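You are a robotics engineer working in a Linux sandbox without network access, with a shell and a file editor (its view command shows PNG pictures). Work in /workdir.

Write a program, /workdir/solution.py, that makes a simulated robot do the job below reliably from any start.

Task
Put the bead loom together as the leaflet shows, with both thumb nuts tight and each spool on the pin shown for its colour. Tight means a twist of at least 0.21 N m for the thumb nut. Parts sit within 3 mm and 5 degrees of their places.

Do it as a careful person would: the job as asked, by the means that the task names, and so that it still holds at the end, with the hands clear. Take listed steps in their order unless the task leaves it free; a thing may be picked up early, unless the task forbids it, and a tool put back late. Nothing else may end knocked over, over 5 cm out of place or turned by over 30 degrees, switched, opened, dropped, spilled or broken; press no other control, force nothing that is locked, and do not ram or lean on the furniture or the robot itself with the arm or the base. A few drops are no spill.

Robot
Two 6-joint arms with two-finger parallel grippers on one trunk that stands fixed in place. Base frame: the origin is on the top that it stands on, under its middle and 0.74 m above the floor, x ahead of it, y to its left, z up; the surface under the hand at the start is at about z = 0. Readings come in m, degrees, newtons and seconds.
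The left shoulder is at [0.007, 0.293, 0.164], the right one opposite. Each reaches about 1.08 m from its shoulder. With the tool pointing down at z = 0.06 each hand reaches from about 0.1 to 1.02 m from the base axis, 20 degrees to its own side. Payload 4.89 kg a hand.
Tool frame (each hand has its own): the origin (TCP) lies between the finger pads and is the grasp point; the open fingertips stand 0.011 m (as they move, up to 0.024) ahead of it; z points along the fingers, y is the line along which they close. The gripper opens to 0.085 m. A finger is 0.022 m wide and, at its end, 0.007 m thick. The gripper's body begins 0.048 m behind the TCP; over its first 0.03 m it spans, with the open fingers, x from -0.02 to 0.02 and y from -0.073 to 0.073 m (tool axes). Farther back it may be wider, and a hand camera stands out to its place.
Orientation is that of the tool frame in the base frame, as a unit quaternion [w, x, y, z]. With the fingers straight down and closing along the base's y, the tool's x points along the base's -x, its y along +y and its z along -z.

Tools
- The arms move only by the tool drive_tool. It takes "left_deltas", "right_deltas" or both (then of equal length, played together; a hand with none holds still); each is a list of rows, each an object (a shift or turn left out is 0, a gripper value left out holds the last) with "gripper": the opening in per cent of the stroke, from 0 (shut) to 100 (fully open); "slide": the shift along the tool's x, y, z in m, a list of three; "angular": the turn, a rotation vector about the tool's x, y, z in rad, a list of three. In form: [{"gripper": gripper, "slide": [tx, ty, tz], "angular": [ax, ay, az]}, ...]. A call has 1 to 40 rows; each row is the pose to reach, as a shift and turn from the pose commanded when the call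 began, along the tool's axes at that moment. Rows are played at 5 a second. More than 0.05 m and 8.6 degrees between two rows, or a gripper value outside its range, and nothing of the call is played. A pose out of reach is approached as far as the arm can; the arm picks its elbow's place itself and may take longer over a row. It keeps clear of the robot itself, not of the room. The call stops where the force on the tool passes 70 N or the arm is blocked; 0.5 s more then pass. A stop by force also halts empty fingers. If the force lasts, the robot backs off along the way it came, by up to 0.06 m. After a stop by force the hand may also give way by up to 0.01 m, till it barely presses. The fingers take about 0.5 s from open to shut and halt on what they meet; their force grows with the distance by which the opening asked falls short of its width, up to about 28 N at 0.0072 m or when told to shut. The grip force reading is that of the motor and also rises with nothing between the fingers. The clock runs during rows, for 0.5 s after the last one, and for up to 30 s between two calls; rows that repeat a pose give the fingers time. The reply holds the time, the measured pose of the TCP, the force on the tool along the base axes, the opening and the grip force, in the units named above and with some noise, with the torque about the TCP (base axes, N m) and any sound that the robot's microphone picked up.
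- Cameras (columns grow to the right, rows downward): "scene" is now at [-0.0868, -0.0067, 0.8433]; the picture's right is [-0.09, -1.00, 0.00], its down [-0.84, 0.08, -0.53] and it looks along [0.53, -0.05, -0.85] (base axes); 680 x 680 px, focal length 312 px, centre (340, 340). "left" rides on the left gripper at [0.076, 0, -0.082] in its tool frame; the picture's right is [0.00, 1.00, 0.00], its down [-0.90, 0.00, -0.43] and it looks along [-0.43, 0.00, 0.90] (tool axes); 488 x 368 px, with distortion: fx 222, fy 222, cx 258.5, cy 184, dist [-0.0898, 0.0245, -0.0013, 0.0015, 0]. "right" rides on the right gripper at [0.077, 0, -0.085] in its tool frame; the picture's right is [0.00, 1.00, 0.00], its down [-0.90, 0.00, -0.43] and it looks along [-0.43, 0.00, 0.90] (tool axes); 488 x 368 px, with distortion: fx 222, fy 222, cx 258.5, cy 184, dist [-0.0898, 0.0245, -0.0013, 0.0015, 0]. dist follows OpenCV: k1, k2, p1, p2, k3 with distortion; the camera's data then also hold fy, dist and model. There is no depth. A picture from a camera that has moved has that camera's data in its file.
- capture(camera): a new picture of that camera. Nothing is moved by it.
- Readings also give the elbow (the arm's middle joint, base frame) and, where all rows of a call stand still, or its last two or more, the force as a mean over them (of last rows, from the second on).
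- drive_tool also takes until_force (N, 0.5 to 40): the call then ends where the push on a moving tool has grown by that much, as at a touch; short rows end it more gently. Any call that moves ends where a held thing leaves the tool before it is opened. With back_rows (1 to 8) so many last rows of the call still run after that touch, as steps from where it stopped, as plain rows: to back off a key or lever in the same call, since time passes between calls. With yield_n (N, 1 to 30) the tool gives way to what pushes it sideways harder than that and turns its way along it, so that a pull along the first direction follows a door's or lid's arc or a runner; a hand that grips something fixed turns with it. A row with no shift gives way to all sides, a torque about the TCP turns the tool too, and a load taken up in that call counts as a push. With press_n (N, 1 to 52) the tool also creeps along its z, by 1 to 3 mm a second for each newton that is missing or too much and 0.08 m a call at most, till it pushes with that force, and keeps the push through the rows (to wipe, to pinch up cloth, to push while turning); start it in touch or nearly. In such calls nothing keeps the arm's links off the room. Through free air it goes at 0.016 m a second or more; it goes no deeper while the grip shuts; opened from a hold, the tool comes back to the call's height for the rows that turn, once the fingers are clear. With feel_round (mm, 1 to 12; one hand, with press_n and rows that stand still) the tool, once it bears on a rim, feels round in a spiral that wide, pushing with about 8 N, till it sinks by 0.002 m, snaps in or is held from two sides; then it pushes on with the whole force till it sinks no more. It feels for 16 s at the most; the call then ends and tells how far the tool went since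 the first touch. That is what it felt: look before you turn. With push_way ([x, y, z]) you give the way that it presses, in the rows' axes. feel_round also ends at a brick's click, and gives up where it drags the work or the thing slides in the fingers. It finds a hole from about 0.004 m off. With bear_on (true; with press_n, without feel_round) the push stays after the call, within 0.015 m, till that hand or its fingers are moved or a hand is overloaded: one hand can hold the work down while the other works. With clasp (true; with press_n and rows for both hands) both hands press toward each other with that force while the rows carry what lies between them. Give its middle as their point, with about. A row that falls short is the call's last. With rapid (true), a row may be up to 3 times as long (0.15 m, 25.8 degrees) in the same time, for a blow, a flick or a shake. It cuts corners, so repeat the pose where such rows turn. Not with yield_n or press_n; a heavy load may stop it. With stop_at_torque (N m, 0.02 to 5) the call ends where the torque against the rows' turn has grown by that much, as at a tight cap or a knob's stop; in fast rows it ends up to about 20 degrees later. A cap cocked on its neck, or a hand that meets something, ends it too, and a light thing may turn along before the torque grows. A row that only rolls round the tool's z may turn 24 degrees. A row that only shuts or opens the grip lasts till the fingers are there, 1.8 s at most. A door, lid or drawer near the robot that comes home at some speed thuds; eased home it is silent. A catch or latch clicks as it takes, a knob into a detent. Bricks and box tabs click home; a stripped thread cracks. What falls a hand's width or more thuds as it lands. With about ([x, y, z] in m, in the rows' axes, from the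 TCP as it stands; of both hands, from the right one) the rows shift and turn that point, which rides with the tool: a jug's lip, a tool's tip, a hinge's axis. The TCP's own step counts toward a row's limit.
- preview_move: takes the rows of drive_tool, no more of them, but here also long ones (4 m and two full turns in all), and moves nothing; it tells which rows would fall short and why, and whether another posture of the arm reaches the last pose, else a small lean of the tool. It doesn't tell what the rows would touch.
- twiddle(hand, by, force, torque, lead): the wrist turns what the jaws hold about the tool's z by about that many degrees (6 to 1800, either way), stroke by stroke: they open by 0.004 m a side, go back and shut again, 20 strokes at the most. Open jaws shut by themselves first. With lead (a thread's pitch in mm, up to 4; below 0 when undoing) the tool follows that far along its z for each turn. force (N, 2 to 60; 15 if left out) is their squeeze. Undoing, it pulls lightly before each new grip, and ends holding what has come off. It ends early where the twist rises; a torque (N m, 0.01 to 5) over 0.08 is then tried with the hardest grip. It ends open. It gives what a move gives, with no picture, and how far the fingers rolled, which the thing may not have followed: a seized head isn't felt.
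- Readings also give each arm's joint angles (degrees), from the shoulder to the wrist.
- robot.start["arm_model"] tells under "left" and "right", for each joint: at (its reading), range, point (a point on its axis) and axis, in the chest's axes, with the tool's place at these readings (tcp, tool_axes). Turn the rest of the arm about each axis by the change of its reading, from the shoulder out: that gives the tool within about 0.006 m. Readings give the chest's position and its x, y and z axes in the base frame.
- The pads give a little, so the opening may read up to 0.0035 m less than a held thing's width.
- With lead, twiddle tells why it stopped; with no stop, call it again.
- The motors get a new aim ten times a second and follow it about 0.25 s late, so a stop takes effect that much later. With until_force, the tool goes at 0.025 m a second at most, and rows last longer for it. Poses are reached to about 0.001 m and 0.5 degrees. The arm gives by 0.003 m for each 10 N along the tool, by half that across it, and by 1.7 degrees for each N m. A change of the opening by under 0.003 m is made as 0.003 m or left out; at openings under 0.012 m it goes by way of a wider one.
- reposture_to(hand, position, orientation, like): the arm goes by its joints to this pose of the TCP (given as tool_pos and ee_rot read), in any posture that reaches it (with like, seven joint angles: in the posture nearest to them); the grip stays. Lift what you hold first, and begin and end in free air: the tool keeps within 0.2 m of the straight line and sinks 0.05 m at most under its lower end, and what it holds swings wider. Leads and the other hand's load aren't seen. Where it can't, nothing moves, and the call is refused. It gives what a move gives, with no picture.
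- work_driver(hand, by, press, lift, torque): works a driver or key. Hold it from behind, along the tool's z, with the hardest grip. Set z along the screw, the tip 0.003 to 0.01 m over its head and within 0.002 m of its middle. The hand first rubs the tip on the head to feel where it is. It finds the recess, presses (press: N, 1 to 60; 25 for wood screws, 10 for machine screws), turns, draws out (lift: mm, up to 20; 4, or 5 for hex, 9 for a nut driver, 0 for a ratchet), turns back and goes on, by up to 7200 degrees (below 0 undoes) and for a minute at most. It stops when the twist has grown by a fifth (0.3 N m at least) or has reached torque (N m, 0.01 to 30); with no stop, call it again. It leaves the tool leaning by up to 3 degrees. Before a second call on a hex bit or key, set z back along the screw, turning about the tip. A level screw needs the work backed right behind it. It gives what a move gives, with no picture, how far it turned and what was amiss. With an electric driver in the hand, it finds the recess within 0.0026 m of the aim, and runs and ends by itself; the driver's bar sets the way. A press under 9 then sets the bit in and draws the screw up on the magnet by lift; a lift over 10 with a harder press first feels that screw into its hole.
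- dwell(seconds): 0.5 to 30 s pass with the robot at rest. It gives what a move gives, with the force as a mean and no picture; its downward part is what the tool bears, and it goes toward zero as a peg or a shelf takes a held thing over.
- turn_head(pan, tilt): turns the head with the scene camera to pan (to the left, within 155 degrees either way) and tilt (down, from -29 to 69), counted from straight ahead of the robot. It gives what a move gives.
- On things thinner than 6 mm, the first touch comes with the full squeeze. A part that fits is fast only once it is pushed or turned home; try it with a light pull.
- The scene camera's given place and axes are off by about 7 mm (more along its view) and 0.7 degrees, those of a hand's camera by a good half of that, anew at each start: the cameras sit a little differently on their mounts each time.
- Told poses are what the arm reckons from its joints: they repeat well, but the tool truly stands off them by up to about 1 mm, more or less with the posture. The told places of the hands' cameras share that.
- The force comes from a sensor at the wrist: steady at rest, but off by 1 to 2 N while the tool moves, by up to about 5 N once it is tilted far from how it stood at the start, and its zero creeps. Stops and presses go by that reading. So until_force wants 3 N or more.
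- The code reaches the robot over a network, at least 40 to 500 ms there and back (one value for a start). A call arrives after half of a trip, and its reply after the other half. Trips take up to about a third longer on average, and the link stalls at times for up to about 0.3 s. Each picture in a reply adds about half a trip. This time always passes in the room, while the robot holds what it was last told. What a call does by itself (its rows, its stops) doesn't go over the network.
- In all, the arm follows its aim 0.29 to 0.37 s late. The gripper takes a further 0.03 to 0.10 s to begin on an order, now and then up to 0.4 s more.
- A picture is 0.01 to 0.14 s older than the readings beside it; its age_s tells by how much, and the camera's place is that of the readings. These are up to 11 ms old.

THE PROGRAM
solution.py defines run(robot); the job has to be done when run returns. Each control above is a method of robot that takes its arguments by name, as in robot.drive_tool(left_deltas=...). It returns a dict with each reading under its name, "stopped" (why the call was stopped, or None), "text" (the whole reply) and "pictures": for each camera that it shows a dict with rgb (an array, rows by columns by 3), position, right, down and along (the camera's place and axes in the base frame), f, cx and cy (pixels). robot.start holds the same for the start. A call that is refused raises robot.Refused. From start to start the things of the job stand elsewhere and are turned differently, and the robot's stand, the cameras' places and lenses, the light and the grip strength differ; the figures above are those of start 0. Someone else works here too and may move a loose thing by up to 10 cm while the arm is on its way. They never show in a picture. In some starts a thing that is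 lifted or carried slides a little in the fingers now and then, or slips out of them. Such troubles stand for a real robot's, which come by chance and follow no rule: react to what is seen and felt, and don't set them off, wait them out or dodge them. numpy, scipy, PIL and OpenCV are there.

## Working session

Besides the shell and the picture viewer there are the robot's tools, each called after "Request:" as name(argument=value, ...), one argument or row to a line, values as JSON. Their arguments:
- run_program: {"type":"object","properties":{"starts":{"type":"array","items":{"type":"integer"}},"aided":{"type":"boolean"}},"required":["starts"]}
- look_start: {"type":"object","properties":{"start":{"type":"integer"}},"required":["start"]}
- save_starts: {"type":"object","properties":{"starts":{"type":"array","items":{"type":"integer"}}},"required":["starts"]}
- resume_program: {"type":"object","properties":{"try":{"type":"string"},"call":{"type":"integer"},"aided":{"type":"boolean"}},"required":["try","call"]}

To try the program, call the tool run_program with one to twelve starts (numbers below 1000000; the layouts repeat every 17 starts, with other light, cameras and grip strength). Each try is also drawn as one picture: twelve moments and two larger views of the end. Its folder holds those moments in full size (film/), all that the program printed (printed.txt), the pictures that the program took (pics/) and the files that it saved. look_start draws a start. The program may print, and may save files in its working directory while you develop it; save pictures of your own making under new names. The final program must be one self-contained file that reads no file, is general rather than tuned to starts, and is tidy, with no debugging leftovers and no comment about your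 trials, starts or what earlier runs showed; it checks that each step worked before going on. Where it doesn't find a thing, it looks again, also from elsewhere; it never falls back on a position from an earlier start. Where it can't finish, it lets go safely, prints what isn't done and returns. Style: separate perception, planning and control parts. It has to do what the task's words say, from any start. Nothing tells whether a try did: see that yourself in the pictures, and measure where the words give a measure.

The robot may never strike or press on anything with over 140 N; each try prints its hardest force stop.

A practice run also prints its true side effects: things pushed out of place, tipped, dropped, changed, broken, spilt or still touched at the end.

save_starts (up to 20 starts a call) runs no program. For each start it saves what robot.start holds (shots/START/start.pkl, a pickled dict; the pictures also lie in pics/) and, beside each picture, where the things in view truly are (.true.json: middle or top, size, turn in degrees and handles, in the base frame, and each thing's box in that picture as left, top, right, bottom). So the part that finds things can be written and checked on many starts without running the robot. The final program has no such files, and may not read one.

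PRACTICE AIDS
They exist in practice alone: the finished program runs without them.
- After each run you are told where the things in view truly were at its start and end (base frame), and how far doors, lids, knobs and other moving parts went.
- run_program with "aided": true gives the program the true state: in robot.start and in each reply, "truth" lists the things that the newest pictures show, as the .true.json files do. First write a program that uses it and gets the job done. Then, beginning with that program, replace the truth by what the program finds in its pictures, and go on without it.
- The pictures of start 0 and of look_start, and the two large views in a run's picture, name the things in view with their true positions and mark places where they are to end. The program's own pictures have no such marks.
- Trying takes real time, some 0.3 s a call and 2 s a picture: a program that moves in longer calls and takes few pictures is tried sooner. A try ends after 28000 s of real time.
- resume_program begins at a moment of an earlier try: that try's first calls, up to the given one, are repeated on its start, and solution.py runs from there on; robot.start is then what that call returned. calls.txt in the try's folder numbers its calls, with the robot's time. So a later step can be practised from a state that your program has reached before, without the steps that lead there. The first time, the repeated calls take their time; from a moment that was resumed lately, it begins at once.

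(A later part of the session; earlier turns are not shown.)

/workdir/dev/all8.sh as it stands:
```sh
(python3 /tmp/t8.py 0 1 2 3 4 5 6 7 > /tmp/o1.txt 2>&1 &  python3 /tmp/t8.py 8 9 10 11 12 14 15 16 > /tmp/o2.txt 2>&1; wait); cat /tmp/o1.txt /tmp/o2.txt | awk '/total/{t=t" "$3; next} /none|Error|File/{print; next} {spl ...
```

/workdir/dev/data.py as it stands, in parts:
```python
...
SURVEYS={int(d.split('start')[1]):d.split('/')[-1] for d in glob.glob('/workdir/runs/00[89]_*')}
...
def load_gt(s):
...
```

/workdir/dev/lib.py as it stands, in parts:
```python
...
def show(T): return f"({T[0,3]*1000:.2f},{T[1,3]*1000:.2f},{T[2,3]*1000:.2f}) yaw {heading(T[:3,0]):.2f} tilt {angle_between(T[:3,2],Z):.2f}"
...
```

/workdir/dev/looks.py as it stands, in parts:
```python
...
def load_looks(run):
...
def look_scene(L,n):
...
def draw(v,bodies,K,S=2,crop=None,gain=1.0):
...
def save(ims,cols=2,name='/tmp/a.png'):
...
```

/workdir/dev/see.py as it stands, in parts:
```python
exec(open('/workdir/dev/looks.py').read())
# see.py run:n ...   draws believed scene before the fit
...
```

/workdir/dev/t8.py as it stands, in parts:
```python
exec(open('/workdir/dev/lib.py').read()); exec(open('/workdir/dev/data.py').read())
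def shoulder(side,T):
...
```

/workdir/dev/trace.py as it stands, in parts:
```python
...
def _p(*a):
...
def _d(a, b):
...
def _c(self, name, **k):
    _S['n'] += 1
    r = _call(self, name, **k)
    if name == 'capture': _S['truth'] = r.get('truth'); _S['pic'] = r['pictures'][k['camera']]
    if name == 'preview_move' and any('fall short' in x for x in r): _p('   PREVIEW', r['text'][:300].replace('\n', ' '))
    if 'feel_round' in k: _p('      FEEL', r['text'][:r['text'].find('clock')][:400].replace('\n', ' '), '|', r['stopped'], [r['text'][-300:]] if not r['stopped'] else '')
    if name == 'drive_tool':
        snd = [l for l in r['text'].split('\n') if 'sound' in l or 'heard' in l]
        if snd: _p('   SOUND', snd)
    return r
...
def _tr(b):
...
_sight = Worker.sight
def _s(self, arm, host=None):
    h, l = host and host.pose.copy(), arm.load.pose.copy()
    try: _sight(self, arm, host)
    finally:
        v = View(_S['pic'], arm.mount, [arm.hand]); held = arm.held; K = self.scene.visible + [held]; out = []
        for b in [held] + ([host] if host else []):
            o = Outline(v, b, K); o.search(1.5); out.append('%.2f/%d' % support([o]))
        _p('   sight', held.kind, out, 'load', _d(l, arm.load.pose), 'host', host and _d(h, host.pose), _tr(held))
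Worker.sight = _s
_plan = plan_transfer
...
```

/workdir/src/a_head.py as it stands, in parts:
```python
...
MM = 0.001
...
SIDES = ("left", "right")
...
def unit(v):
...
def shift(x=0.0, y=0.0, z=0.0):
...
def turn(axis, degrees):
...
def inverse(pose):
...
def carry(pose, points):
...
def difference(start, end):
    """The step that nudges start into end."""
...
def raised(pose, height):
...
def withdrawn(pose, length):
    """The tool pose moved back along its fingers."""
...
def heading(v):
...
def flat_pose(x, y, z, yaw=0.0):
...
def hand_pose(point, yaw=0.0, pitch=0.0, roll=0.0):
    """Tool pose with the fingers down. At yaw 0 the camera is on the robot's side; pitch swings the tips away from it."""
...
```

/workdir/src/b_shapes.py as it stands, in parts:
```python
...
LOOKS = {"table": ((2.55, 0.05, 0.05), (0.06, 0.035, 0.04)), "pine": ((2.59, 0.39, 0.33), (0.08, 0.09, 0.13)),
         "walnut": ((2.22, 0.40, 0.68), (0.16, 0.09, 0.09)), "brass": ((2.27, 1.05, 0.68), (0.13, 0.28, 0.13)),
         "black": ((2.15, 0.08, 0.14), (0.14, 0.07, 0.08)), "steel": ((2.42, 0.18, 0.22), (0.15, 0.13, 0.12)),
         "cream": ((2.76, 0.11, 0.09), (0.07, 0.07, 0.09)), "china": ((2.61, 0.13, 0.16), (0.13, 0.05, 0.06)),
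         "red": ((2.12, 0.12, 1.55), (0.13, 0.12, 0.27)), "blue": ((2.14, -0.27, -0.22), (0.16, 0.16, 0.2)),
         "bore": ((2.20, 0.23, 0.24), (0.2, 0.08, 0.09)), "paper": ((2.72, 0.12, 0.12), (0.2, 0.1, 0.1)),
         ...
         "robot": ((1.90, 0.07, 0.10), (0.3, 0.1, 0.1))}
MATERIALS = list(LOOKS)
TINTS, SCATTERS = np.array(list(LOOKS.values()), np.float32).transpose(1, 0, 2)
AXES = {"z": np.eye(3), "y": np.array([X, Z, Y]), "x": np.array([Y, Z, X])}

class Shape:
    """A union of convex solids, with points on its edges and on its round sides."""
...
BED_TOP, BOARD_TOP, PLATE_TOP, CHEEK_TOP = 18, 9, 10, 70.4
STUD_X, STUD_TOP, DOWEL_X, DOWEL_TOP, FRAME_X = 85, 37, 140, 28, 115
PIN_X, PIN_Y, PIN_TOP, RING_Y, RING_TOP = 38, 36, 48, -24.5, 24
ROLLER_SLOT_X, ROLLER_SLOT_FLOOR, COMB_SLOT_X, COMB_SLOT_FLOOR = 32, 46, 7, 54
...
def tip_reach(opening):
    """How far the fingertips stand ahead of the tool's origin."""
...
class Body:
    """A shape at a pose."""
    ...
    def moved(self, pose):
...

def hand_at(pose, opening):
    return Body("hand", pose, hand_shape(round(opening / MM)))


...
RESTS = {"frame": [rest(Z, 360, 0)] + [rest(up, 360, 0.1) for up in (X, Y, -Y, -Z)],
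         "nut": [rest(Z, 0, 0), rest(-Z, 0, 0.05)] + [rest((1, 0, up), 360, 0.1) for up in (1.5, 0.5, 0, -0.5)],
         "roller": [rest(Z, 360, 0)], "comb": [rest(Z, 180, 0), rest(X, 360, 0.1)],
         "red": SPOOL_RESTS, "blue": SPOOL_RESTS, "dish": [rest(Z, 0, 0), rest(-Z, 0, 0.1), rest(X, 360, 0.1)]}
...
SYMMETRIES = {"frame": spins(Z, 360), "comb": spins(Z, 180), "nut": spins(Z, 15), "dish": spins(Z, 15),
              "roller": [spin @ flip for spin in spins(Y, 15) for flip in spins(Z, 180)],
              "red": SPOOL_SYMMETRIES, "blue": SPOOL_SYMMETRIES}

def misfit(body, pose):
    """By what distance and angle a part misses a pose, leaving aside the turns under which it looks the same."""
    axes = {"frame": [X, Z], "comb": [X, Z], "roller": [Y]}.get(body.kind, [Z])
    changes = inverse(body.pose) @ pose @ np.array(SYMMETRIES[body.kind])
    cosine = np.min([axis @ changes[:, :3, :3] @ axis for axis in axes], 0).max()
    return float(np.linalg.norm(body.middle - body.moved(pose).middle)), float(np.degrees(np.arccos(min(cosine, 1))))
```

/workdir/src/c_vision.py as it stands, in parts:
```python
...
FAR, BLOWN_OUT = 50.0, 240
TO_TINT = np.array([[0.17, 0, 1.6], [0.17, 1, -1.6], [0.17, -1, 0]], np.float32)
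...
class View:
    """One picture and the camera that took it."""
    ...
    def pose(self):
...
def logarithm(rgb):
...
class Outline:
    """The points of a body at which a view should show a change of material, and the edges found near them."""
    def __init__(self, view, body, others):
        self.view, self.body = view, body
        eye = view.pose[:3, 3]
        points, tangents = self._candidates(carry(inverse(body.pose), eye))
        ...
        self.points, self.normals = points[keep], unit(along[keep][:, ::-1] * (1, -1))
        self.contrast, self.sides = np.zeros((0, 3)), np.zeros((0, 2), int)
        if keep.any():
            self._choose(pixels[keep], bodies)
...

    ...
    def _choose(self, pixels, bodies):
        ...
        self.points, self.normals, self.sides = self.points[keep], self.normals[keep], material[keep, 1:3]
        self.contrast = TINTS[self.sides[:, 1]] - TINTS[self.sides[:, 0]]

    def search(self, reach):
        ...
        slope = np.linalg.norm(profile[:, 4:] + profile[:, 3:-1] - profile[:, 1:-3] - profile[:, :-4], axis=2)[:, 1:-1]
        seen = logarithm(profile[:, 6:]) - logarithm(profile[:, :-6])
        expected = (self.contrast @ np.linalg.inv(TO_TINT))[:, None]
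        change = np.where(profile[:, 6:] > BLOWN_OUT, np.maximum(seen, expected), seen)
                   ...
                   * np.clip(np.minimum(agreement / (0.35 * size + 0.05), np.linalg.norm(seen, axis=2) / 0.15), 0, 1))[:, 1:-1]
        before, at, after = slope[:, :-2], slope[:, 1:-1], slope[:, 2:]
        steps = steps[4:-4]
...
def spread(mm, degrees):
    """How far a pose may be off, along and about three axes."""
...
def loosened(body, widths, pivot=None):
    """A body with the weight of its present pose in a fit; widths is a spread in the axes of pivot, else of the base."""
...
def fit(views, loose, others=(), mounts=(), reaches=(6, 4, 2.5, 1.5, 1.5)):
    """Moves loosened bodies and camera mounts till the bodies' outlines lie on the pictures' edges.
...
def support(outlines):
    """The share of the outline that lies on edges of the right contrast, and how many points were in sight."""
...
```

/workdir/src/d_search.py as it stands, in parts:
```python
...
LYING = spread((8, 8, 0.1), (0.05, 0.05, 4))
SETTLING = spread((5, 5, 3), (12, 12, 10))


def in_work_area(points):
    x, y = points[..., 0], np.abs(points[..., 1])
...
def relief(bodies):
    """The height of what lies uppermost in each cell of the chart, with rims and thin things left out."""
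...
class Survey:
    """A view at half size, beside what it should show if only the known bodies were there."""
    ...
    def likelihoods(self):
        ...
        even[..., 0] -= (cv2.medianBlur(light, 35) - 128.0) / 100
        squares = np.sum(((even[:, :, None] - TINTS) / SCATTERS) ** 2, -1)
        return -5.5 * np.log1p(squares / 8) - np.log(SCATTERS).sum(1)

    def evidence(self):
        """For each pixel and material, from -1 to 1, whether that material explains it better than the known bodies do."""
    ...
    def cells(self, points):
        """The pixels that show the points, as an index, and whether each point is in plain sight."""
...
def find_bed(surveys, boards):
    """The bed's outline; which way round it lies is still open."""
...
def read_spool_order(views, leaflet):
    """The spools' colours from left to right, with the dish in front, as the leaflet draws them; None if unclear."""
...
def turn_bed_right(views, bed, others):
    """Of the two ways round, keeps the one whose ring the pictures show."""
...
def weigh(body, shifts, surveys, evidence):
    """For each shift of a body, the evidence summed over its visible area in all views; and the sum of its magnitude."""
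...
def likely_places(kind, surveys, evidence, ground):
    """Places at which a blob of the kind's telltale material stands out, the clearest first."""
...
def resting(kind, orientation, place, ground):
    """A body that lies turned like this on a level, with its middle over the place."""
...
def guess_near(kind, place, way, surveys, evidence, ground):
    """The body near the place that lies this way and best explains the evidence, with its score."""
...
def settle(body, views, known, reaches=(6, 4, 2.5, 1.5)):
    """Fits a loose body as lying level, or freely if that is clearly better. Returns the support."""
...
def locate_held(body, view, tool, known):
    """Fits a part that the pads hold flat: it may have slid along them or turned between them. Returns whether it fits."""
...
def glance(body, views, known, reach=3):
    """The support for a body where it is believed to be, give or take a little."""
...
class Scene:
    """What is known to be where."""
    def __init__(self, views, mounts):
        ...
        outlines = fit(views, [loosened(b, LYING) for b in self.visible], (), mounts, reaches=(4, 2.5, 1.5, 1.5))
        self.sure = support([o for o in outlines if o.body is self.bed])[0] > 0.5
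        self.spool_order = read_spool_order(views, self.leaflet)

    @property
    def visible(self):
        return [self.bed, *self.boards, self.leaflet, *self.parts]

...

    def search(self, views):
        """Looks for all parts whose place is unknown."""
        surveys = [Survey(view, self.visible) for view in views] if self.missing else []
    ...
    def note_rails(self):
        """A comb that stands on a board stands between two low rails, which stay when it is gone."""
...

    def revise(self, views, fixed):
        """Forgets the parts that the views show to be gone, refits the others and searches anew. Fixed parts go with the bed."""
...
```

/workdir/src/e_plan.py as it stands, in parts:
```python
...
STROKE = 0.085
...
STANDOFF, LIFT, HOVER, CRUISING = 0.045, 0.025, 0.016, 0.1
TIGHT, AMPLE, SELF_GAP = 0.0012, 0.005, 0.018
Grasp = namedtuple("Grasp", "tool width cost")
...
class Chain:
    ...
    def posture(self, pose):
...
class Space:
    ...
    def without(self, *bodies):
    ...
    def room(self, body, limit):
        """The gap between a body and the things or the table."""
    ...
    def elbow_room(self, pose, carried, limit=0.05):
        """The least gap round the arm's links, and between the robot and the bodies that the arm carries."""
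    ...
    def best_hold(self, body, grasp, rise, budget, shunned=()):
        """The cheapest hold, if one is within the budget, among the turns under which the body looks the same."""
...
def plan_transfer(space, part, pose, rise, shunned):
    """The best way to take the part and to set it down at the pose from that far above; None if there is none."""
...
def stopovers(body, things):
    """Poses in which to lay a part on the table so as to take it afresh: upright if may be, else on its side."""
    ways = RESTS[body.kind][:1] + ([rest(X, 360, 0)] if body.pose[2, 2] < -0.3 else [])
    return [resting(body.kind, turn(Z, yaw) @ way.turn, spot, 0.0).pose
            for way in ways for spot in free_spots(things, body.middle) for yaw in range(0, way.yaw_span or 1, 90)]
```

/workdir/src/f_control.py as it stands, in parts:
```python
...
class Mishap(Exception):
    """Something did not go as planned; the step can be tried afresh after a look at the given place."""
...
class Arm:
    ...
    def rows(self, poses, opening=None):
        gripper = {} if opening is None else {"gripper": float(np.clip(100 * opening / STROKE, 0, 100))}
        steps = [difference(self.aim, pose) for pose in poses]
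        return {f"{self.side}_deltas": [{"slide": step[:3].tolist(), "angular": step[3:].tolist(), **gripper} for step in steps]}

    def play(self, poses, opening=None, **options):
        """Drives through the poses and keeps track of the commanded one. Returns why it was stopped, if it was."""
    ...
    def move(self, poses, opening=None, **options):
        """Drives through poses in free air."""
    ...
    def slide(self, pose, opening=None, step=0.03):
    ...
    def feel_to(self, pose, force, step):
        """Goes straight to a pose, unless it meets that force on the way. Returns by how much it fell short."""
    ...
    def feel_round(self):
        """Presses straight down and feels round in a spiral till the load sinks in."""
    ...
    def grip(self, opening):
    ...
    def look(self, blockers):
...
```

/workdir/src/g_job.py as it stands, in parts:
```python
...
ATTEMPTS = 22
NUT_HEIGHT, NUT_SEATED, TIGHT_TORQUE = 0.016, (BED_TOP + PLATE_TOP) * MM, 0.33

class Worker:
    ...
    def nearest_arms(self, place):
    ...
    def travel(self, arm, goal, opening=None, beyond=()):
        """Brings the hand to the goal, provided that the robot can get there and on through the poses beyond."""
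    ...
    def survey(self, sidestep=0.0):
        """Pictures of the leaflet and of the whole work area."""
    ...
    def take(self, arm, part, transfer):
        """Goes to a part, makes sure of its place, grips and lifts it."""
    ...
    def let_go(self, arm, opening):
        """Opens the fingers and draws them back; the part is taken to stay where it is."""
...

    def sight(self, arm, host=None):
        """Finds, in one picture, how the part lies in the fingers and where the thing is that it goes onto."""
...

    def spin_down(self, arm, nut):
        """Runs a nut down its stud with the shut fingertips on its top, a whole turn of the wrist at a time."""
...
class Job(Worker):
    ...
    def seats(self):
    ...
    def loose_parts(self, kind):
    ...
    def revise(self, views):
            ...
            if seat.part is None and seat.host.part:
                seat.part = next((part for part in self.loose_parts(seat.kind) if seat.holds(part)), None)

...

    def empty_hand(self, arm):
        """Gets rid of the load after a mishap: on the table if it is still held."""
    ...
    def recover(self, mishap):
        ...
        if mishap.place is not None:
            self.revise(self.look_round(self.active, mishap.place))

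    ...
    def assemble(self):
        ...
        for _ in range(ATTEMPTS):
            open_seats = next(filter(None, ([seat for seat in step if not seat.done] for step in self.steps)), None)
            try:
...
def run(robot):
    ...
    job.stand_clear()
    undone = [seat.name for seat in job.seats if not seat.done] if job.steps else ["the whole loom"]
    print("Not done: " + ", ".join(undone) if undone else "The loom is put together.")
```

```bash
cd /workdir; cat > /tmp/t25.py <<'E'
exec(open('/workdir/dev/looks.py').read())
L=load_looks('011_start0'); print(list(L))
V=[]; 
for n in (64,67,70):
    v,K,h=look_scene(L,n); V.append(v)
K=[b for b in K if not(b.kind=='frame' and b.pose[1,3]>.15)]
S=[Survey(v,K) for v in V]; ev=[s.evidence() for s in S]; g=relief(K)
print(likely_places('frame',S,ev,g))
for pl in likely_places('frame',S,ev,g):
    sc,b,w=guess_near('frame',pl,RESTS['frame'][0],S,ev,g); print(sc*1e6,show(b.pose)); print(settle(b,V,K),show(b.pose),weigh(b,np.zeros((1,3)),S,ev))
b=Body('frame',flat_pose(.2935,.2372,.0087,87)); print(weigh(b,np.zeros((1,3)),S,ev))
ims=[draw(v,K[:3]+K[4:]+[b],K+[b],S=1) for v in V]
ims+=[cv2.resize(np.repeat((128+127*e[::-1,::-1,MATERIALS.index('walnut'),None]).astype(np.uint8),3,2),None,fx=2,fy=2) for e in ev]
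save(ims,3)
E
python3 /tmp/t25.py
```

```text
[7, 10, 13, 16, 19, 22, 27, 30, 33, 36, 39, 42, 49, 53, 56, 61, 64, 67, 70, 73, 76, 79, 82, 85, 88, 93, 96, 99, 102, 105, 110, 117, 121, 124, 127, 134, 138, 141]
[array([0.256, 0.264]), array([0.34 , 0.248])]
1801.4465591075184 (297.75,272.35,8.21) yaw -100.00 tilt 0.00
(0.19672131538391113, 726) (298.76,274.13,8.22) yaw -103.59 tilt 0.00 (array([0.0003]), array([0.0169]))
416.6588082853582 (306.60,248.00,8.26) yaw 100.00 tilt 0.00
(0.25905850529670715, 800) (301.43,244.62,8.28) yaw 99.09 tilt 0.00 (array([0.0004]), array([0.0175]))
(array([0.0011]), array([0.017]))
```

View /tmp/a.png

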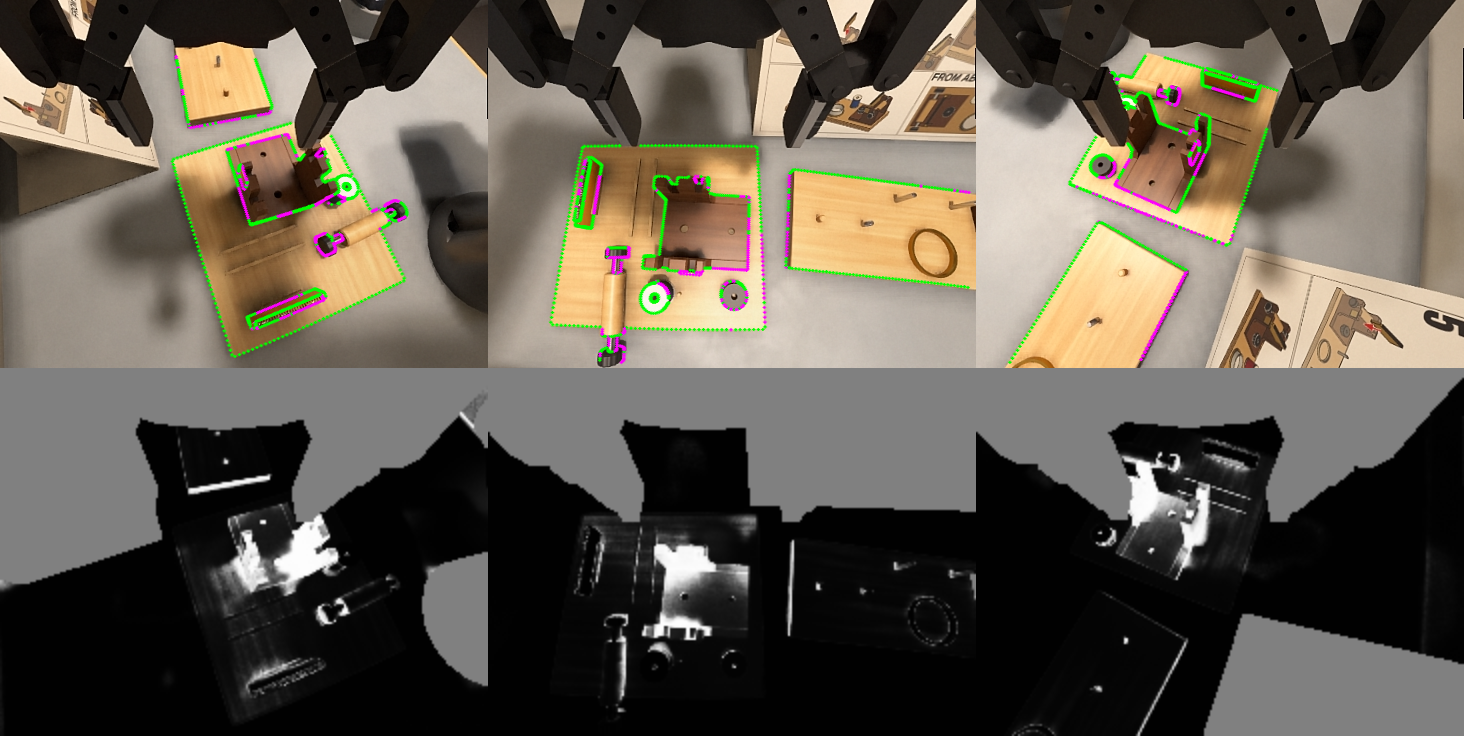

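```bash
cd /workdir; cat > /tmp/t26.py <<'E'
exec(open('/workdir/dev/looks.py').read()); exec(open('/workdir/dev/data.py').read())
def even(S):
    off = S.tints - TINTS[S.material]
    ground = S.inside & (S.material <= MATERIALS.index("pine"))
    cc = np.median(off[ground], 0); off -= cc
    plain = (ground & (np.linalg.norm(off[..., 1:], axis=2) < 0.25)).astype(np.float32)
    around = cv2.GaussianBlur(off[..., 0] * plain, (0, 0), 12) / (cv2.GaussianBlur(plain, (0, 0), 12) + 1e-4)
    light = np.clip(128 + 100 * np.where(plain > 0, off[..., 0], around), 0, 255).astype(np.uint8)
    e = S.tints - cc; e[..., 0] -= (cv2.medianBlur(light, 35) - 128.0) / 100
    return e
acc={m:[] for m in MATERIALS}
def add(v,K):
    S=Survey(v,K); e=even(S)
    for i,m in enumerate(MATERIALS):
        k=cv2.erode((S.material==i).astype(np.uint8),np.ones((3,3)))>0
        x=e[k&S.inside]; acc[m].append(x[np.random.permutation(len(x))[:300]])
for s in SURVEYS:
    V,M,gt=load_gt(s)
    for v in V[1:]: add(v,gt)
from scipy.cluster.vq import kmeans2
for m in ('walnut','black','brass','pine','table','red','blue','steel','spring','china','cream'):
    x=np.concatenate(acc[m]).astype(float)
    if len(x)<50: continue
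    c,l=kmeans2(x,4,seed=1,minit='++')
    print(m,len(x),LOOKS[m])
    for k in np.argsort(c[:,0]): print('    %.2f'%np.mean(l==k),np.round(c[k],2),np.round(x[l==k].std(0),2))
L=load_looks('011_start0')
for n in (64,67,70):
    v,K,h=look_scene(L,n); K=[b for b in K if not(b.kind=='frame' and b.pose[1,3]>.15)]; S=Survey(v,K); e=even(S)
    fr=flat_pose(.2935,.2372,.0087,87); nut=[b for b in K if b.kind=='nut' and b.pose[1,3]>0][0]
    print([np.round(e[S.cells(p)[0]],2) for p in (carry(fr,(-.04,.02,.01)),carry(fr,(-.01,0,.01)),carry(nut.pose,(.008,0,.016)))])
E
python3 /tmp/t26.py
```

```text
walnut 47783 ((2.22, 0.4, 0.68), (0.16, 0.09, 0.09))
    0.08 [1.83 0.5  0.78] [0.1  0.09 0.08]
    0.24 [2.07 0.44 0.68] [0.07 0.07 0.07]
    0.49 [2.29 0.4  0.67] [0.06 0.04 0.04]
    0.19 [2.39 0.27 0.52] [0.09 0.06 0.09]
black 18216 ((2.15, 0.08, 0.14), (0.14, 0.07, 0.08))
    0.05 [1.78 0.22 0.35] [0.15 0.1  0.12]
    0.20 [2.02 0.15 0.22] [0.07 0.07 0.07]
    0.41 [2.17 0.08 0.14] [0.05 0.03 0.04]
    0.33 [2.34 0.07 0.13] [0.06 0.02 0.02]
brass 11050 ((2.27, 1.05, 0.68), (0.13, 0.28, 0.13))
    0.41 [2.2  1.38 0.78] [0.09 0.07 0.05]
    0.28 [2.23 1.18 0.75] [0.11 0.07 0.06]
    0.18 [2.29 0.93 0.67] [0.11 0.09 0.07]
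    0.13 [2.38 0.64 0.46] [0.11 0.15 0.07]
pine 48000 ((2.59, 0.39, 0.33), (0.08, 0.09, 0.13))
    0.13 [2.43 0.46 0.45] [0.13 0.06 0.05]
    0.50 [2.6  0.42 0.38] [0.04 0.03 0.04]
    0.26 [2.61 0.34 0.24] [0.03 0.04 0.05]
    0.11 [2.64 0.24 0.06] [0.04 0.07 0.05]
table 48000 ((2.55, 0.05, 0.05), (0.06, 0.035, 0.04))
    0.02 [2.33 0.08 0.07] [0.09 0.03 0.04]
    0.13 [2.5  0.09 0.08] [0.04 0.03 0.03]
    0.71 [2.56 0.05 0.04] [0.01 0.01 0.02]
    0.14 [2.6  0.06 0.05] [0.03 0.01 0.02]
red 1638 ((2.12, 0.12, 1.55), (0.13, 0.12, 0.27))
    0.14 [1.92 0.29 1.57] [0.06 0.05 0.1 ]
    0.14 [2.   0.04 1.48] [0.12 0.06 0.1 ]
    0.23 [2.07 0.15 1.68] [0.05 0.05 0.06]
    0.50 [2.19 0.06 1.69] [0.04 0.04 0.07]
blue 2053 ((2.14, -0.27, -0.22), (0.16, 0.16, 0.2))
    0.15 [ 1.99 -0.1   0.06] [0.08 0.06 0.08]
    0.34 [ 2.07 -0.38 -0.35] [0.08 0.03 0.06]
    0.34 [ 2.11 -0.25 -0.16] [0.07 0.05 0.06]
    0.17 [ 2.38 -0.44 -0.52] [0.05 0.02 0.04]
steel 862 ((2.42, 0.18, 0.22), (0.15, 0.13, 0.12))
    0.11 [2.34 0.37 0.4 ] [0.1  0.08 0.04]
    0.35 [2.36 0.16 0.23] [0.08 0.04 0.05]
    0.32 [2.53 0.12 0.17] [0.05 0.04 0.05]
    0.22 [2.71 0.06 0.1 ] [0.07 0.02 0.05]
spring 431 ((2.4, 0.3, 0.3), (0.13, 0.14, 0.1))
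    0.23 [2.3  0.38 0.37] [0.08 0.08 0.05]
    0.35 [2.42 0.29 0.3 ] [0.06 0.05 0.03]
    0.16 [2.46 0.15 0.18] [0.07 0.05 0.06]
    0.26 [2.59 0.2  0.23] [0.05 0.07 0.04]
china 9672 ((2.61, 0.13, 0.16), (0.13, 0.05, 0.06))
    0.12 [2.3  0.18 0.19] [0.07 0.04 0.04]
    0.27 [2.48 0.14 0.16] [0.04 0.02 0.02]
    0.32 [2.61 0.13 0.15] [0.03 0.02 0.02]
    0.29 [2.7  0.12 0.14] [0.03 0.02 0.02]
cream 6911 ((2.76, 0.11, 0.09), (0.07, 0.07, 0.09))
    0.13 [2.66 0.19 0.2 ] [0.11 0.03 0.03]
    0.29 [2.72 0.03 0.  ] [0.04 0.03 0.03]
    0.33 [2.8  0.1  0.06] [0.05 0.03 0.04]
    0.25 [2.81 0.15 0.15] [0.05 0.02 0.03]
[array([2.57, 0.22, 0.44], dtype=float32), array([2.61, 0.15, 0.36], dtype=float32), array([1.85, 0.14, 0.29], dtype=float32)]
[array([2.58, 0.15, 0.34], dtype=float32), array([2.61, 0.2 , 0.42], dtype=float32), array([2.45, 0.05, 0.12], dtype=float32)]
[array([2.54, 0.22, 0.42], dtype=float32), array([2.6 , 0.25, 0.5 ], dtype=float32), array([2.32, 0.06, 0.12], dtype=float32)]
```

```bash
cd /workdir; python3 - <<'E'
def sub(f,a,b,n=1):
    s=open(f).read(); assert s.count(a)>=1,(f,a); open(f,'w').write(s.replace(a,b) if n==0 else s.replace(a,b,n))
B,C,D,E,F,G=['src/'+x for x in('b_shapes.py','c_vision.py','d_search.py','e_plan.py','f_control.py','g_job.py')]
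sub(B,'''MATERIALS = list(LOOKS)
TINTS, SCATTERS = np.array(list(LOOKS.values()), np.float32).transpose(1, 0, 2)
''','''GLOSSY_LOOKS = {**LOOKS, "walnut": ((2.47, 0.22, 0.46), (0.1, 0.06, 0.08))}
MATERIALS = list(LOOKS)
TINTS, GLOSSY_TINTS = (np.array([look[0] for look in looks.values()], np.float32) for looks in (LOOKS, GLOSSY_LOOKS))
''')
sub(C,'''        self.contrast, self.sides = np.zeros((0, 3)), np.zeros((0, 2), int)
''','''        self.sides = np.zeros((0, 2), int)
''')
sub(C,'''        self.contrast = TINTS[self.sides[:, 1]] - TINTS[self.sides[:, 0]]
''','''
    def _likeness(self, profile, tints):
        """From 0 to 1, how much the change at each step of the profiles is like that between the two materials."""
        contrast = tints[self.sides[:, 1]] - tints[self.sides[:, 0]]
        expected, size = (contrast @ np.linalg.inv(TO_TINT))[:, None], np.linalg.norm(contrast, axis=1)[:, None]
        seen = logarithm(profile[:, 6:]) - logarithm(profile[:, :-6])
        change = np.where(profile[:, 6:] > BLOWN_OUT, np.maximum(seen, expected), seen)
        change = np.where(profile[:, :-6] > BLOWN_OUT, np.minimum(change, expected), change) @ TO_TINT
        agreement = np.einsum("nsc,nc->ns", change, contrast) / size
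        strength = np.minimum(agreement / (0.35 * size + 0.05), np.linalg.norm(seen, axis=2) / 0.15)
        return np.clip(agreement / np.maximum(np.linalg.norm(change, axis=2), 1e-6), 0, 1) ** 2 * np.clip(strength, 0, 1)
''')
s=open(C).read(); a=s.index("        seen = logarithm(profile[:, 6:]) - logarithm(profile[:, :-6])\n        expected = (self.contrast"); b=s.index("        before, at, after =")
s=s[:a]+"        quality = np.maximum(self._likeness(profile, TINTS), self._likeness(profile, GLOSSY_TINTS))[:, 1:-1]\n"+s[b:]; open(C,'w').write(s)
sub(D,'''        squares = np.sum(((even[:, :, None] - TINTS) / SCATTERS) ** 2, -1)
        return -5.5 * np.log1p(squares / 8) - np.log(SCATTERS).sum(1)
''','''
        def likelihood(mean, scatter):
            return -5.5 * np.log1p(np.sum(((even - np.float32(mean)) / np.float32(scatter)) ** 2, -1) / 8) - np.log(np.prod(scatter))

        return np.stack([np.max([likelihood(*look) for look in {LOOKS[name], GLOSSY_LOOKS[name]}], 0) for name in MATERIALS], -1)
''')
sub(F,'''        steps = [difference(self.aim, pose) for pose in poses]
''','''        steps = [np.zeros(6)]
        for pose in poses:
            step = difference(self.aim, pose)
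            if np.linalg.norm(step[3:] - steps[-1][3:]) > np.pi:
                step[3:] -= 2 * np.pi * unit(step[3:])
            steps.append(step)
''')
sub(F,"**gripper} for step in steps]}","**gripper} for step in steps[1:]]}")
E
python3 /tmp/t25.py; time bash /tmp/all8.sh; cat /tmp/o1.txt /tmp/o2.txt | awk '!/total/{split($4,a,"/"); k=$2; if(!(k in m)||a[1]<m[k])m[k]=a[1]; s[k]+=a[1]; n[k]++} END{for(k in m)print k,m[k],s[k]/n[k]}'
```

```text
[7, 10, 13, 16, 19, 22, 27, 30, 33, 36, 39, 42, 49, 53, 56, 61, 64, 67, 70, 73, 76, 79, 82, 85, 88, 93, 96, 99, 102, 105, 110, 117, 121, 124, 127, 134, 138, 141]
[array([0.268, 0.26 ]), array([0.324, 0.196]), array([0.352, 0.28 ])]
14555.340566720593 (293.05,234.95,8.27) yaw 80.00 tilt 0.00
(0.7865955233573914, 826) (293.36,237.15,8.41) yaw 87.14 tilt 0.00 (array([0.0152]), array([0.0161]))
13068.898959445076 (290.60,237.75,8.27) yaw 80.00 tilt 0.00
(0.7865399718284607, 826) (293.35,237.15,8.41) yaw 87.14 tilt 0.00 (array([0.0152]), array([0.0161]))
12980.494000421224 (301.90,238.25,8.26) yaw 80.00 tilt 0.00
(0.44272541999816895, 851) (301.54,236.84,8.30) yaw 87.41 tilt 0.01 (array([0.0135]), array([0.0159]))
(array([0.0152]), array([0.0161]))
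5 roller 2.1/1 0.65/401 6.7s
5 comb 4.6/2/-1 0.67/469 2.7s
7 comb 3.1/2/1 0.74/700 0.9s
10 roller 2.8/1 0.73/275 6.8s
10 comb 5.2/2/0 0.67/268 1.7s
12 nut 2.9/122 0.83/366 6.9s
15 comb 2.2/1/0 0.74/503 1.1s
16 dish 2.5/1 0.97/386 1.3s
 41s 47s 44s 45s 43s 39s 37s 33s 38s 47s 40s 42s 50s 41s 36s 40s
dish 0.83 0.9625
nut 0.75 0.889375
red 0.85 0.9275
comb 0.57 0.7025
roller 0.61 0.7125
frame 0.78 0.84875
blue 0.67 0.8925
real	5m34.698s
user	10m11.403s
sys	0m1.406s
```

```bash
cd /workdir; python3 - <<'E'
def sub(f,a,b,n=1):
    s=open(f).read(); assert s.count(a)>=1,(f,a); open(f,'w').write(s.replace(a,b) if n==0 else s.replace(a,b,n))
B,C,D,E,F,G=['src/'+x for x in('b_shapes.py','c_vision.py','d_search.py','e_plan.py','f_control.py','g_job.py')]
sub(B,'''def hand_at(pose, opening):''','''def joined(bodies):
    """Several bodies as one, in the frame of the first."""
    shape = Shape()
    for body in bodies:
        pose, own = inverse(bodies[0].pose) @ body.pose, body.shape
        turned, sides = pose[:3, :3].T, own.round_sides
        shape.planes += [np.c_[p[:, :3] @ turned, p[:, 3] + p[:, :3] @ turned @ pose[:3, 3]] for p in own.planes]
        shape.materials += own.materials
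        shape.corners += [carry(pose, corners) for corners in own.corners]
        shape.edge_points = np.r_[shape.edge_points, carry(pose, own.edge_points)]
        shape.edge_tangents = np.r_[shape.edge_tangents, own.edge_tangents @ turned]
        shape.round_sides = np.r_[shape.round_sides, np.c_[carry(pose, sides[:, :3]), sides[:, 3:6] @ turned, sides[:, 6]]]
    return Body(bodies[0].kind, bodies[0].pose, shape)


def hand_at(pose, opening):''')
s=open(B).read()
a=s.index('def misfit(body, pose)')
s=s[:a]+'''def misalignment(body, pose):
    """By what angle a part misses a pose, leaving aside the turns under which it looks the same."""
    axes = {"frame": [X, Z], "comb": [X, Z], "roller": [Y]}.get(body.kind, [Z])
    changes = inverse(body.pose) @ pose @ np.array(SYMMETRIES[body.kind])
    cosine = np.min([axis @ changes[:, :3, :3] @ axis for axis in axes], 0).max()
    return float(np.degrees(np.arccos(min(cosine, 1))))


# ======================================================================================================
# The loom as the leaflet shows it
# ======================================================================================================

class Seat:
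    """The place of one part, on the part in another seat or on the table.

    Depth is how far the part goes in when it is set down, and thread how far it is screwed down after that.
    """

    def __init__(self, name, kind, host, place, depth=0, thread=0):
        self.name, self.kind, self.host, self.place = name, kind, host, place
        self.depth, self.thread = depth * MM, thread * MM
        self.part, self.done = None, False

    @property
    def pose(self):
        """Where the part is when it has been set down, or once it is done."""
        pose = self.host.part.pose @ self.place if self.host else self.place
        return raised(pose, 0 if self.done else self.thread)

    def holds(self, part):
        off = part.middle - part.moved(self.pose).middle
        return np.hypot(*off[:2]) < 0.006 and abs(off[2]) < 0.003 + self.thread and misalignment(part, self.pose) < 4.5


def leaflet_steps(bed, spool_order):
    """The seats, grouped by the leaflet's steps."""
    def at(x, y, z, yaw=0):
        return flat_pose(x * MM, y * MM, z * MM, yaw)

    base = Seat("bed", "bed", None, bed.pose)
    base.part = bed
    frames = [Seat(f"{name} end frame", "frame", base, at(end * FRAME_X, 0, BED_TOP, 90 - 90 * end), STUD_TOP - BED_TOP)
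              for end, name in ((-1, "left"), (1, "right"))]
    ends = list(zip(SIDES, frames))
    nuts = [Seat(f"{name} thumb nut", "nut", frame, at(STUD_X - FRAME_X, 0, PLATE_TOP), 3, THREAD) for name, frame in ends]
    rollers = [Seat(f"{name} roller", "roller", frame, at(ROLLER_SLOT_X, 0, ROLLER_SLOT_FLOOR + 4), CHEEK_TOP - ROLLER_SLOT_FLOOR)
               for name, frame in ends]
    combs = [Seat(f"{name} comb", "comb", frame, at(COMB_SLOT_X, 0, COMB_SLOT_FLOOR), CHEEK_TOP - COMB_SLOT_FLOOR)
             for name, frame in ends]
    spools = [Seat(f"{colour} spool", colour, base, at(end * PIN_X, PIN_Y, BED_TOP + 18), PIN_TOP - BED_TOP)
              for colour, end in zip(spool_order, (-1, 1))]
    return [frames, nuts, rollers, combs, spools, [Seat("bead dish", "dish", base, at(0, RING_Y, BED_TOP), RING_TOP - BED_TOP)]]
'''
s=s.replace("STUD_X, STUD_TOP, DOWEL_X, DOWEL_TOP, FRAME_X = 85, 37, 140, 28, 115","STUD_X, STUD_TOP, THREAD, DOWEL_X, DOWEL_TOP, FRAME_X = 85, 37, 6, 140, 28, 115")
open(B,'w').write(s)

s=open(D).read()
s=s.replace('''        self.sure = support([o for o in outlines if o.body is self.bed])[0] > 0.5
        self.spool_order = read_spool_order(views, self.leaflet)
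''','''        spool_order = read_spool_order(views, self.leaflet)
        self.sure = spool_order is not None and support([o for o in outlines if o.body is self.bed])[0] > 0.45
        self.steps = leaflet_steps(self.bed, spool_order or ())
        self.seats = [seat for step in self.steps for seat in step]
''')
s=s.replace('''    def search(self, views):
        """Looks for all parts''','''    def loose(self, kind):
        return [part for part in self.parts if part.kind == kind and all(seat.part is not part for seat in self.seats)]

    def search(self, views):
        """Looks for all parts''')
a=s.index('    def revise(self, views, fixed)')
s=s[:a]+'''    def reseat(self):
        """Lets the seated parts go along with the bed."""
        for seat in self.seats:
            if seat.part:
                seat.part.pose = seat.pose

    def track(self, views, seat, others=()):
        """Refits the bed with its frames as one, and then the frame that bears the seat. Returns whether they are there."""
        self.reseat()
        members = [self.bed] + [frame.part for frame in self.steps[0] if frame.part]
        loom, known = joined(members), [*self.visible, *others]
        share, count = support(fit(views, [loosened(loom, NUDGED)], [b for b in known if b not in members]))
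        if share < 0.4 and count > 30:
            return False
        self.bed.pose = loom.pose
        self.reseat()
        if seat.host.kind == "frame":
            fit(views, [loosened(seat.host.part, PLAY)], known, reaches=(2.5, 1.5, 1.5))
        return True

    def revise(self, views):
        """Forgets the parts that the views show to be gone, refits the others, searches anew and checks the seats."""
        share, count = glance(self.bed, views, self.visible)
        if count > 100 and share < 0.45:
            self.bed.pose = find_bed([Survey(view, [self.leaflet]) for view in views], self.boards).pose
            fit(views, [loosened(self.bed, LYING)], self.boards, reaches=(12, 10, 6, 4))
            turn_bed_right(views, self.bed, self.boards)
        fit(views, [loosened(self.bed, LYING)], self.visible)
        self.reseat()
        for part in list(self.parts):
            share, count = glance(part, views, self.visible)
            if count > 60 and share < 0.42:
                self.parts.remove(part)
            elif count > 60:
                settle(part, views, self.visible, reaches=(5, 3, 2, 1.5))
        self.search(views)
        for seat in self.seats:
            if seat.part and not (seat.host.part and seat.part in self.parts and seat.holds(seat.part)):
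                seat.part, seat.done = None, False
            if seat.part is None and seat.host.part:
                seat.part = next((part for part in self.loose(seat.kind) if seat.holds(part)), None)
'''
s=s.replace('''SETTLING = spread((5, 5, 3), (12, 12, 10))
''','''SETTLING = spread((5, 5, 3), (12, 12, 10))
NUDGED = spread((2, 2, 0.2), (0.05, 0.05, 1))
PLAY = spread((0.7, 0.7, 0.3), (0.2, 0.2, 1))
''')
open(D,'w').write(s)

s=open(G).read()
a=s.index('    def sight(self'); b=s.index('    def spin_down')
s=s[:a]+'''    def sight(self, arm, seat):
        """Finds, in one picture, how the part lies in the fingers and where its seat is."""
        view, held = self.look(arm), arm.held
        if not arm.holding:
            raise Mishap(f"the {held.kind} slipped out", held.middle)
        if not locate_held(held, view, arm.pose, self.scene.visible):
            raise Mishap(f"the {held.kind} lies oddly in the fingers", held.middle)
        arm.load.pose = inverse(arm.pose) @ held.pose
        if seat.host and not self.scene.track([view], seat, [held]):
            raise Mishap("the bed is not where it was", self.scene.bed.middle)

    def lower(self, arm, goal, depth):
        """Comes down on a pose, feeling for the way in over the last depth. Returns whether it got there."""
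        arm.slide(raised(goal, depth + 0.004), step=0.006)
        arm.feel_to(raised(goal, -0.002), 4, 1.2 * MM)
        if arm.pose[2, 3] - goal[2, 3] > 0.0012:
            arm.feel_to(raised(arm.pose, goal[2, 3] - 0.002 - arm.pose[2, 3]), 7, 1.2 * MM)
        return arm.pose[2, 3] - goal[2, 3] < 0.0015

    def put(self, arm, hold, seat):
        """Sets the load down in its seat, turned as planned, and lets go."""
        variant = inverse(seat.pose) @ hold.body.pose

        def goal():
            return seat.pose @ variant @ inverse(arm.load.pose)

        self.travel(arm, raised(goal(), seat.depth + HOVER))
        for _ in range(3):
            self.sight(arm, seat)
            if self.space(arm).room(hand_at(goal(), arm.opening), TIGHT) <= 0:
                raise Mishap(f"the {seat.kind} has slid too far in the fingers")
            if not self.lower(arm, goal(), seat.depth) and seat.host:
                arm.feel_round()
                self.sight(arm, seat)
            if not arm.holding:
                raise Mishap(f"the {seat.kind} slipped out", arm.held.middle)
            if arm.held.pose[2, 3] - seat.pose[2, 3] < (0.002 if seat.host else 0.01):
                return self.let_go(arm, hold.opening)
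            arm.slide(raised(arm.aim, goal()[2, 3] + seat.depth + HOVER - arm.pose[2, 3]), step=0.006)
        raise Mishap(f"the {seat.name} does not go in", seat.pose[:3, 3])

    def lay_aside(self, arm):
        """Sets the load down on the bare table."""
        held, space = arm.held, self.space(arm)
        grasp = Grasp(inverse(arm.load.pose), arm.grip_width, 0)
        for seat in stopovers(held, self.scene.visible):
            hold = space.best_hold(held.moved(seat.pose), grasp, HOVER, 25)
            if hold:
                return self.put(arm, hold, seat)
        raise Mishap(f"there is no place to lay the {held.kind} down")

    def spin_down(self, arm, seated):
        """Runs a nut down towards that pose with the shut fingertips on its top, a whole turn of the wrist at a time."""
        space = self.space(arm).without(*(part for part in self.scene.parts if part.kind == "nut"))
        point = seated[:3, 3] + (NUT_HEIGHT + tip_reach(0)) * Z
        swing = arm.chain.posture(hand_pose(point))[0]
        sweep = [hand_pose(point, swing + spin) for spin in np.linspace(165, -165, 16)]
        free = [space.room(hand, TIGHT) >= TIGHT and space.elbow_room(hand.pose, [hand], SELF_GAP) >= SELF_GAP
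                for hand in (hand_at(pose, 0) for pose in sweep)]
        runs = [[pose for pose, _ in run] for ok, run in itertools.groupby(zip(sweep, free), lambda entry: entry[1]) if ok]
        sweep = max(runs, key=len, default=[])
        if len(sweep) < 4:
            return
        self.travel(arm, raised(sweep[0], 0.06), 0)
        arm.slide(raised(sweep[0], THREAD * MM + 0.004))
        heights = []
        for _ in range(150 // len(sweep)):
            arm.feel_to(raised(sweep[0], -0.002), 3, 1.0 * MM)
            level = arm.aim[2, 3] - point[2]
            arm.play([raised(pose, level) for pose in sweep[:1] + sweep], press_n=5)
            heights.append(arm.pose[2, 3] - point[2])
            arm.slide(raised(arm.aim, 0.004))
            if len(heights) > 1 and heights[-2] - heights[-1] < 0.02 * MM * len(sweep):
                break
            arm.move([raised(pose, heights[-1] + 0.003) for pose in sweep[::-1]])
        arm.slide(raised(arm.aim, 0.055))

    def tighten(self, arm, seated):
        """Turns a nut in short strokes, with the fingers in line with the bed, till it stands the torque twice running."""
        point = seated[:3, 3] + (0.006 + tip_reach(NUT_WIDTH)) * Z
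        middle = min((hand_pose(point, heading(self.scene.bed.pose[:3, 1]) + half) for half in (0, 180)),
                     key=lambda pose: abs(arm.chain.posture(pose)[5]))
        self.travel(arm, withdrawn(middle, 0.06), NUT_WIDTH + 0.009)
        arm.slide(withdrawn(middle, 0.02))
        if arm.feel_to(middle, 5, 3 * MM) > 3 * MM:
            arm.slide(withdrawn(middle, 0.06))
            raise Mishap("the fingers met something on the way to a nut", point)
        stops = 0
        for _ in range(90):
            arm.slide(middle @ turn(Z, -16))
            arm.grip(0)
            if abs(arm.opening - NUT_WIDTH) > 0.003:
                break
            stopped = arm.play([arm.aim @ turn(Z, max(angle, 0)) for angle in range(-4, 33)], press_n=12, stop_at_torque=TIGHT_TORQUE)
            arm.grip(NUT_WIDTH + 0.009)
            stops = stops + 1 if stopped and "torque" in stopped else 0
            if stops == 2:
                break
        arm.slide(middle, NUT_WIDTH + 0.009)
        arm.slide(withdrawn(middle, 0.06))
        if stops < 2:
            raise Mishap("a nut does not come tight", point)


# ======================================================================================================
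# The job
# ======================================================================================================

class Job(Worker):
    """Works through the leaflet's steps, and looks afresh after whatever goes wrong."""

    def __init__(self, robot):
        super().__init__(robot)
        self.active = self.arms[1]

    def get_bearings(self):
        for arm in self.arms:
            place = arm.aim[:3, 3]
            arm.slide(shift(*(np.clip(place, (-1, -0.45, 0.29), (0.39, 0.45, 1)) - place)) @ arm.aim, STROKE, 0.045)
        views = []
        for sidestep in (0.0, 0.04, -0.04):
            views += self.survey(sidestep)
            scene = Scene(views, [arm.mount for arm in self.arms]) if len(views) > 3 else None
            if scene and scene.sure:
                scene.search(views)
                scene.note_rails()
                self.scene = scene
                return
        raise Mishap("the bed or the leaflet cannot be made out")

    def part_for(self, seat):
        """Of two loose parts of a kind, the one on the seat's side."""
        for sidestep in (0.0, 0.05, -0.05):
            if seat.part is None and not self.scene.loose(seat.kind):
                self.scene.revise(self.survey(sidestep))
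        if not self.scene.loose(seat.kind):
            raise Mishap(f"no loose part for the {seat.name} is to be seen")
        side = np.sign(seat.pose[1, 3] - self.scene.bed.pose[1, 3])
        return max(self.scene.loose(seat.kind), key=lambda part: side * part.middle[1])

    def fetch(self, seat):
        """Brings a part into its seat; or, where no grasp suits both places, to a place from which one will."""
        part = self.part_for(seat)
        for goal, arm in itertools.product([seat] + stopovers(part, self.scene.visible), self.nearest_arms(part.middle)):
            transfer = plan_transfer(self.space(arm), part, goal.pose, goal.depth + HOVER, self.shunned)
            if transfer:
                self.active = arm
                self.take(arm, part, transfer)
                part = self.put(arm, transfer.put, goal)
                view = self.look(arm)
                share, _ = settle(part, [view], self.scene.visible, reaches=(5, 3, 2, 1.5))
                if share < 0.4 or (goal is seat and not seat.holds(part)):
                    raise Mishap(f"the {part.kind} did not stay as it was set down", part.middle)
                if goal is seat:
                    seat.part = part
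                    self.scene.track([view], seat)
                return
        raise Mishap(f"the {part.kind} cannot be gripped where it lies", part.middle)

    def screw_on(self, seat):
        arm = self.active
        self.travel(arm, arm.aim)
        settle(seat.part, [self.look(arm)], self.scene.visible, reaches=(3, 2, 1.5, 1.5))
        seated = shift(*seat.part.pose[:2, 3], seat.pose[2, 3] - seat.thread)
        self.spin_down(arm, seated)
        self.tighten(arm, seated)

    def fill(self, seat):
        if seat.part is None:
            self.fetch(seat)
        if seat.part and seat.thread:
            self.screw_on(seat)
        seat.done = seat.part is not None
        self.scene.reseat()

'''+s[s.index('    def empty_hand'):]
s=s.replace("        self.travel(arm, arm.aim)\n","")
s=s.replace("self.revise(self.look_round","self.scene.revise(self.look_round").replace("for step in self.steps)","for step in self.scene.steps)").replace("self.loose_parts(","self.scene.loose(")
s=s.replace("for seat in job.seats if not seat.done] if job.steps else","for seat in job.scene.seats if not seat.done] if job.scene else")
s=s.replace("NUT_HEIGHT, NUT_SEATED, TIGHT_TORQUE = 0.016, (BED_TOP + PLATE_TOP) * MM, 0.33","NUT_HEIGHT, NUT_WIDTH, TIGHT_TORQUE = 0.016, 0.0276, 0.33")
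open(G,'w').write(s)
sub(E,'''    """Poses in which to lay a part on the table so as to take it afresh: upright if may be, else on its side."""''','''    """Seats on the table in which to lay a part so as to take it afresh: upright if may be, else on its side."""''')
sub(E,'''    return [resting(body.kind, turn(Z, yaw) @ way.turn, spot, 0.0).pose
''','''    return [Seat(body.kind, body.kind, None, resting(body.kind, turn(Z, yaw) @ way.turn, spot, 0.0).pose)
''')
T='dev/trace.py'
s=open(T).read(); a=s.index('def _s(self, arm, host=None)'); b=s.index('Worker.sight = _s')
s=s[:a]+'''def _s(self, arm, seat):
    l = arm.load.pose.copy()
    try: _sight(self, arm, seat)
    finally:
        v = View(_S['pic'], arm.mount, [arm.hand]); held = arm.held; o = Outline(v, held, self.scene.visible + [held]); o.search(1.5)
        _p('   sight', held.kind, '%.2f/%d' % support([o]), 'load', _d(l, arm.load.pose), _tr(held))
_track = Scene.track
def _t(self, views, seat, others=()):
    b, h = self.bed.pose.copy(), seat.pose.copy(); r = _track(self, views, seat, others); K = self.visible + list(others)
    out = [(o.search(1.5), '%.2f/%d' % support([o]))[1] for o in (Outline(views[0], x, K) for x in [self.bed] + [f.part for f in self.steps[0] if f.part])]
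    _p('   track', r, out, 'bed', _d(b, self.bed.pose), 'seat', _d(h, seat.pose), _tr(self.bed)); return r
Scene.track = _t
'''+s[b:]
s=s.replace("""r['text'][:r['text'].find('clock')][:400].replace('\\n', ' '), '|', r['stopped'], [r['text'][-300:]] if not r['stopped'] else '')""","""(r['stopped'] or '')[30:90], [l for l in r['text'].split('\\n') if 'first touch' in l])""")
open(T,'w').write(s)
E
sed -i 's/^ATTEMPTS = .*/ATTEMPTS = 20/' src/g_job.py; dev/build.sh dev/trace.py; python3 -c "exec(open('/workdir/dev/lib.py').read())"; grep -n "misfit" src/*.py dev/*.py | head
```

```text
1946 solution.py
```

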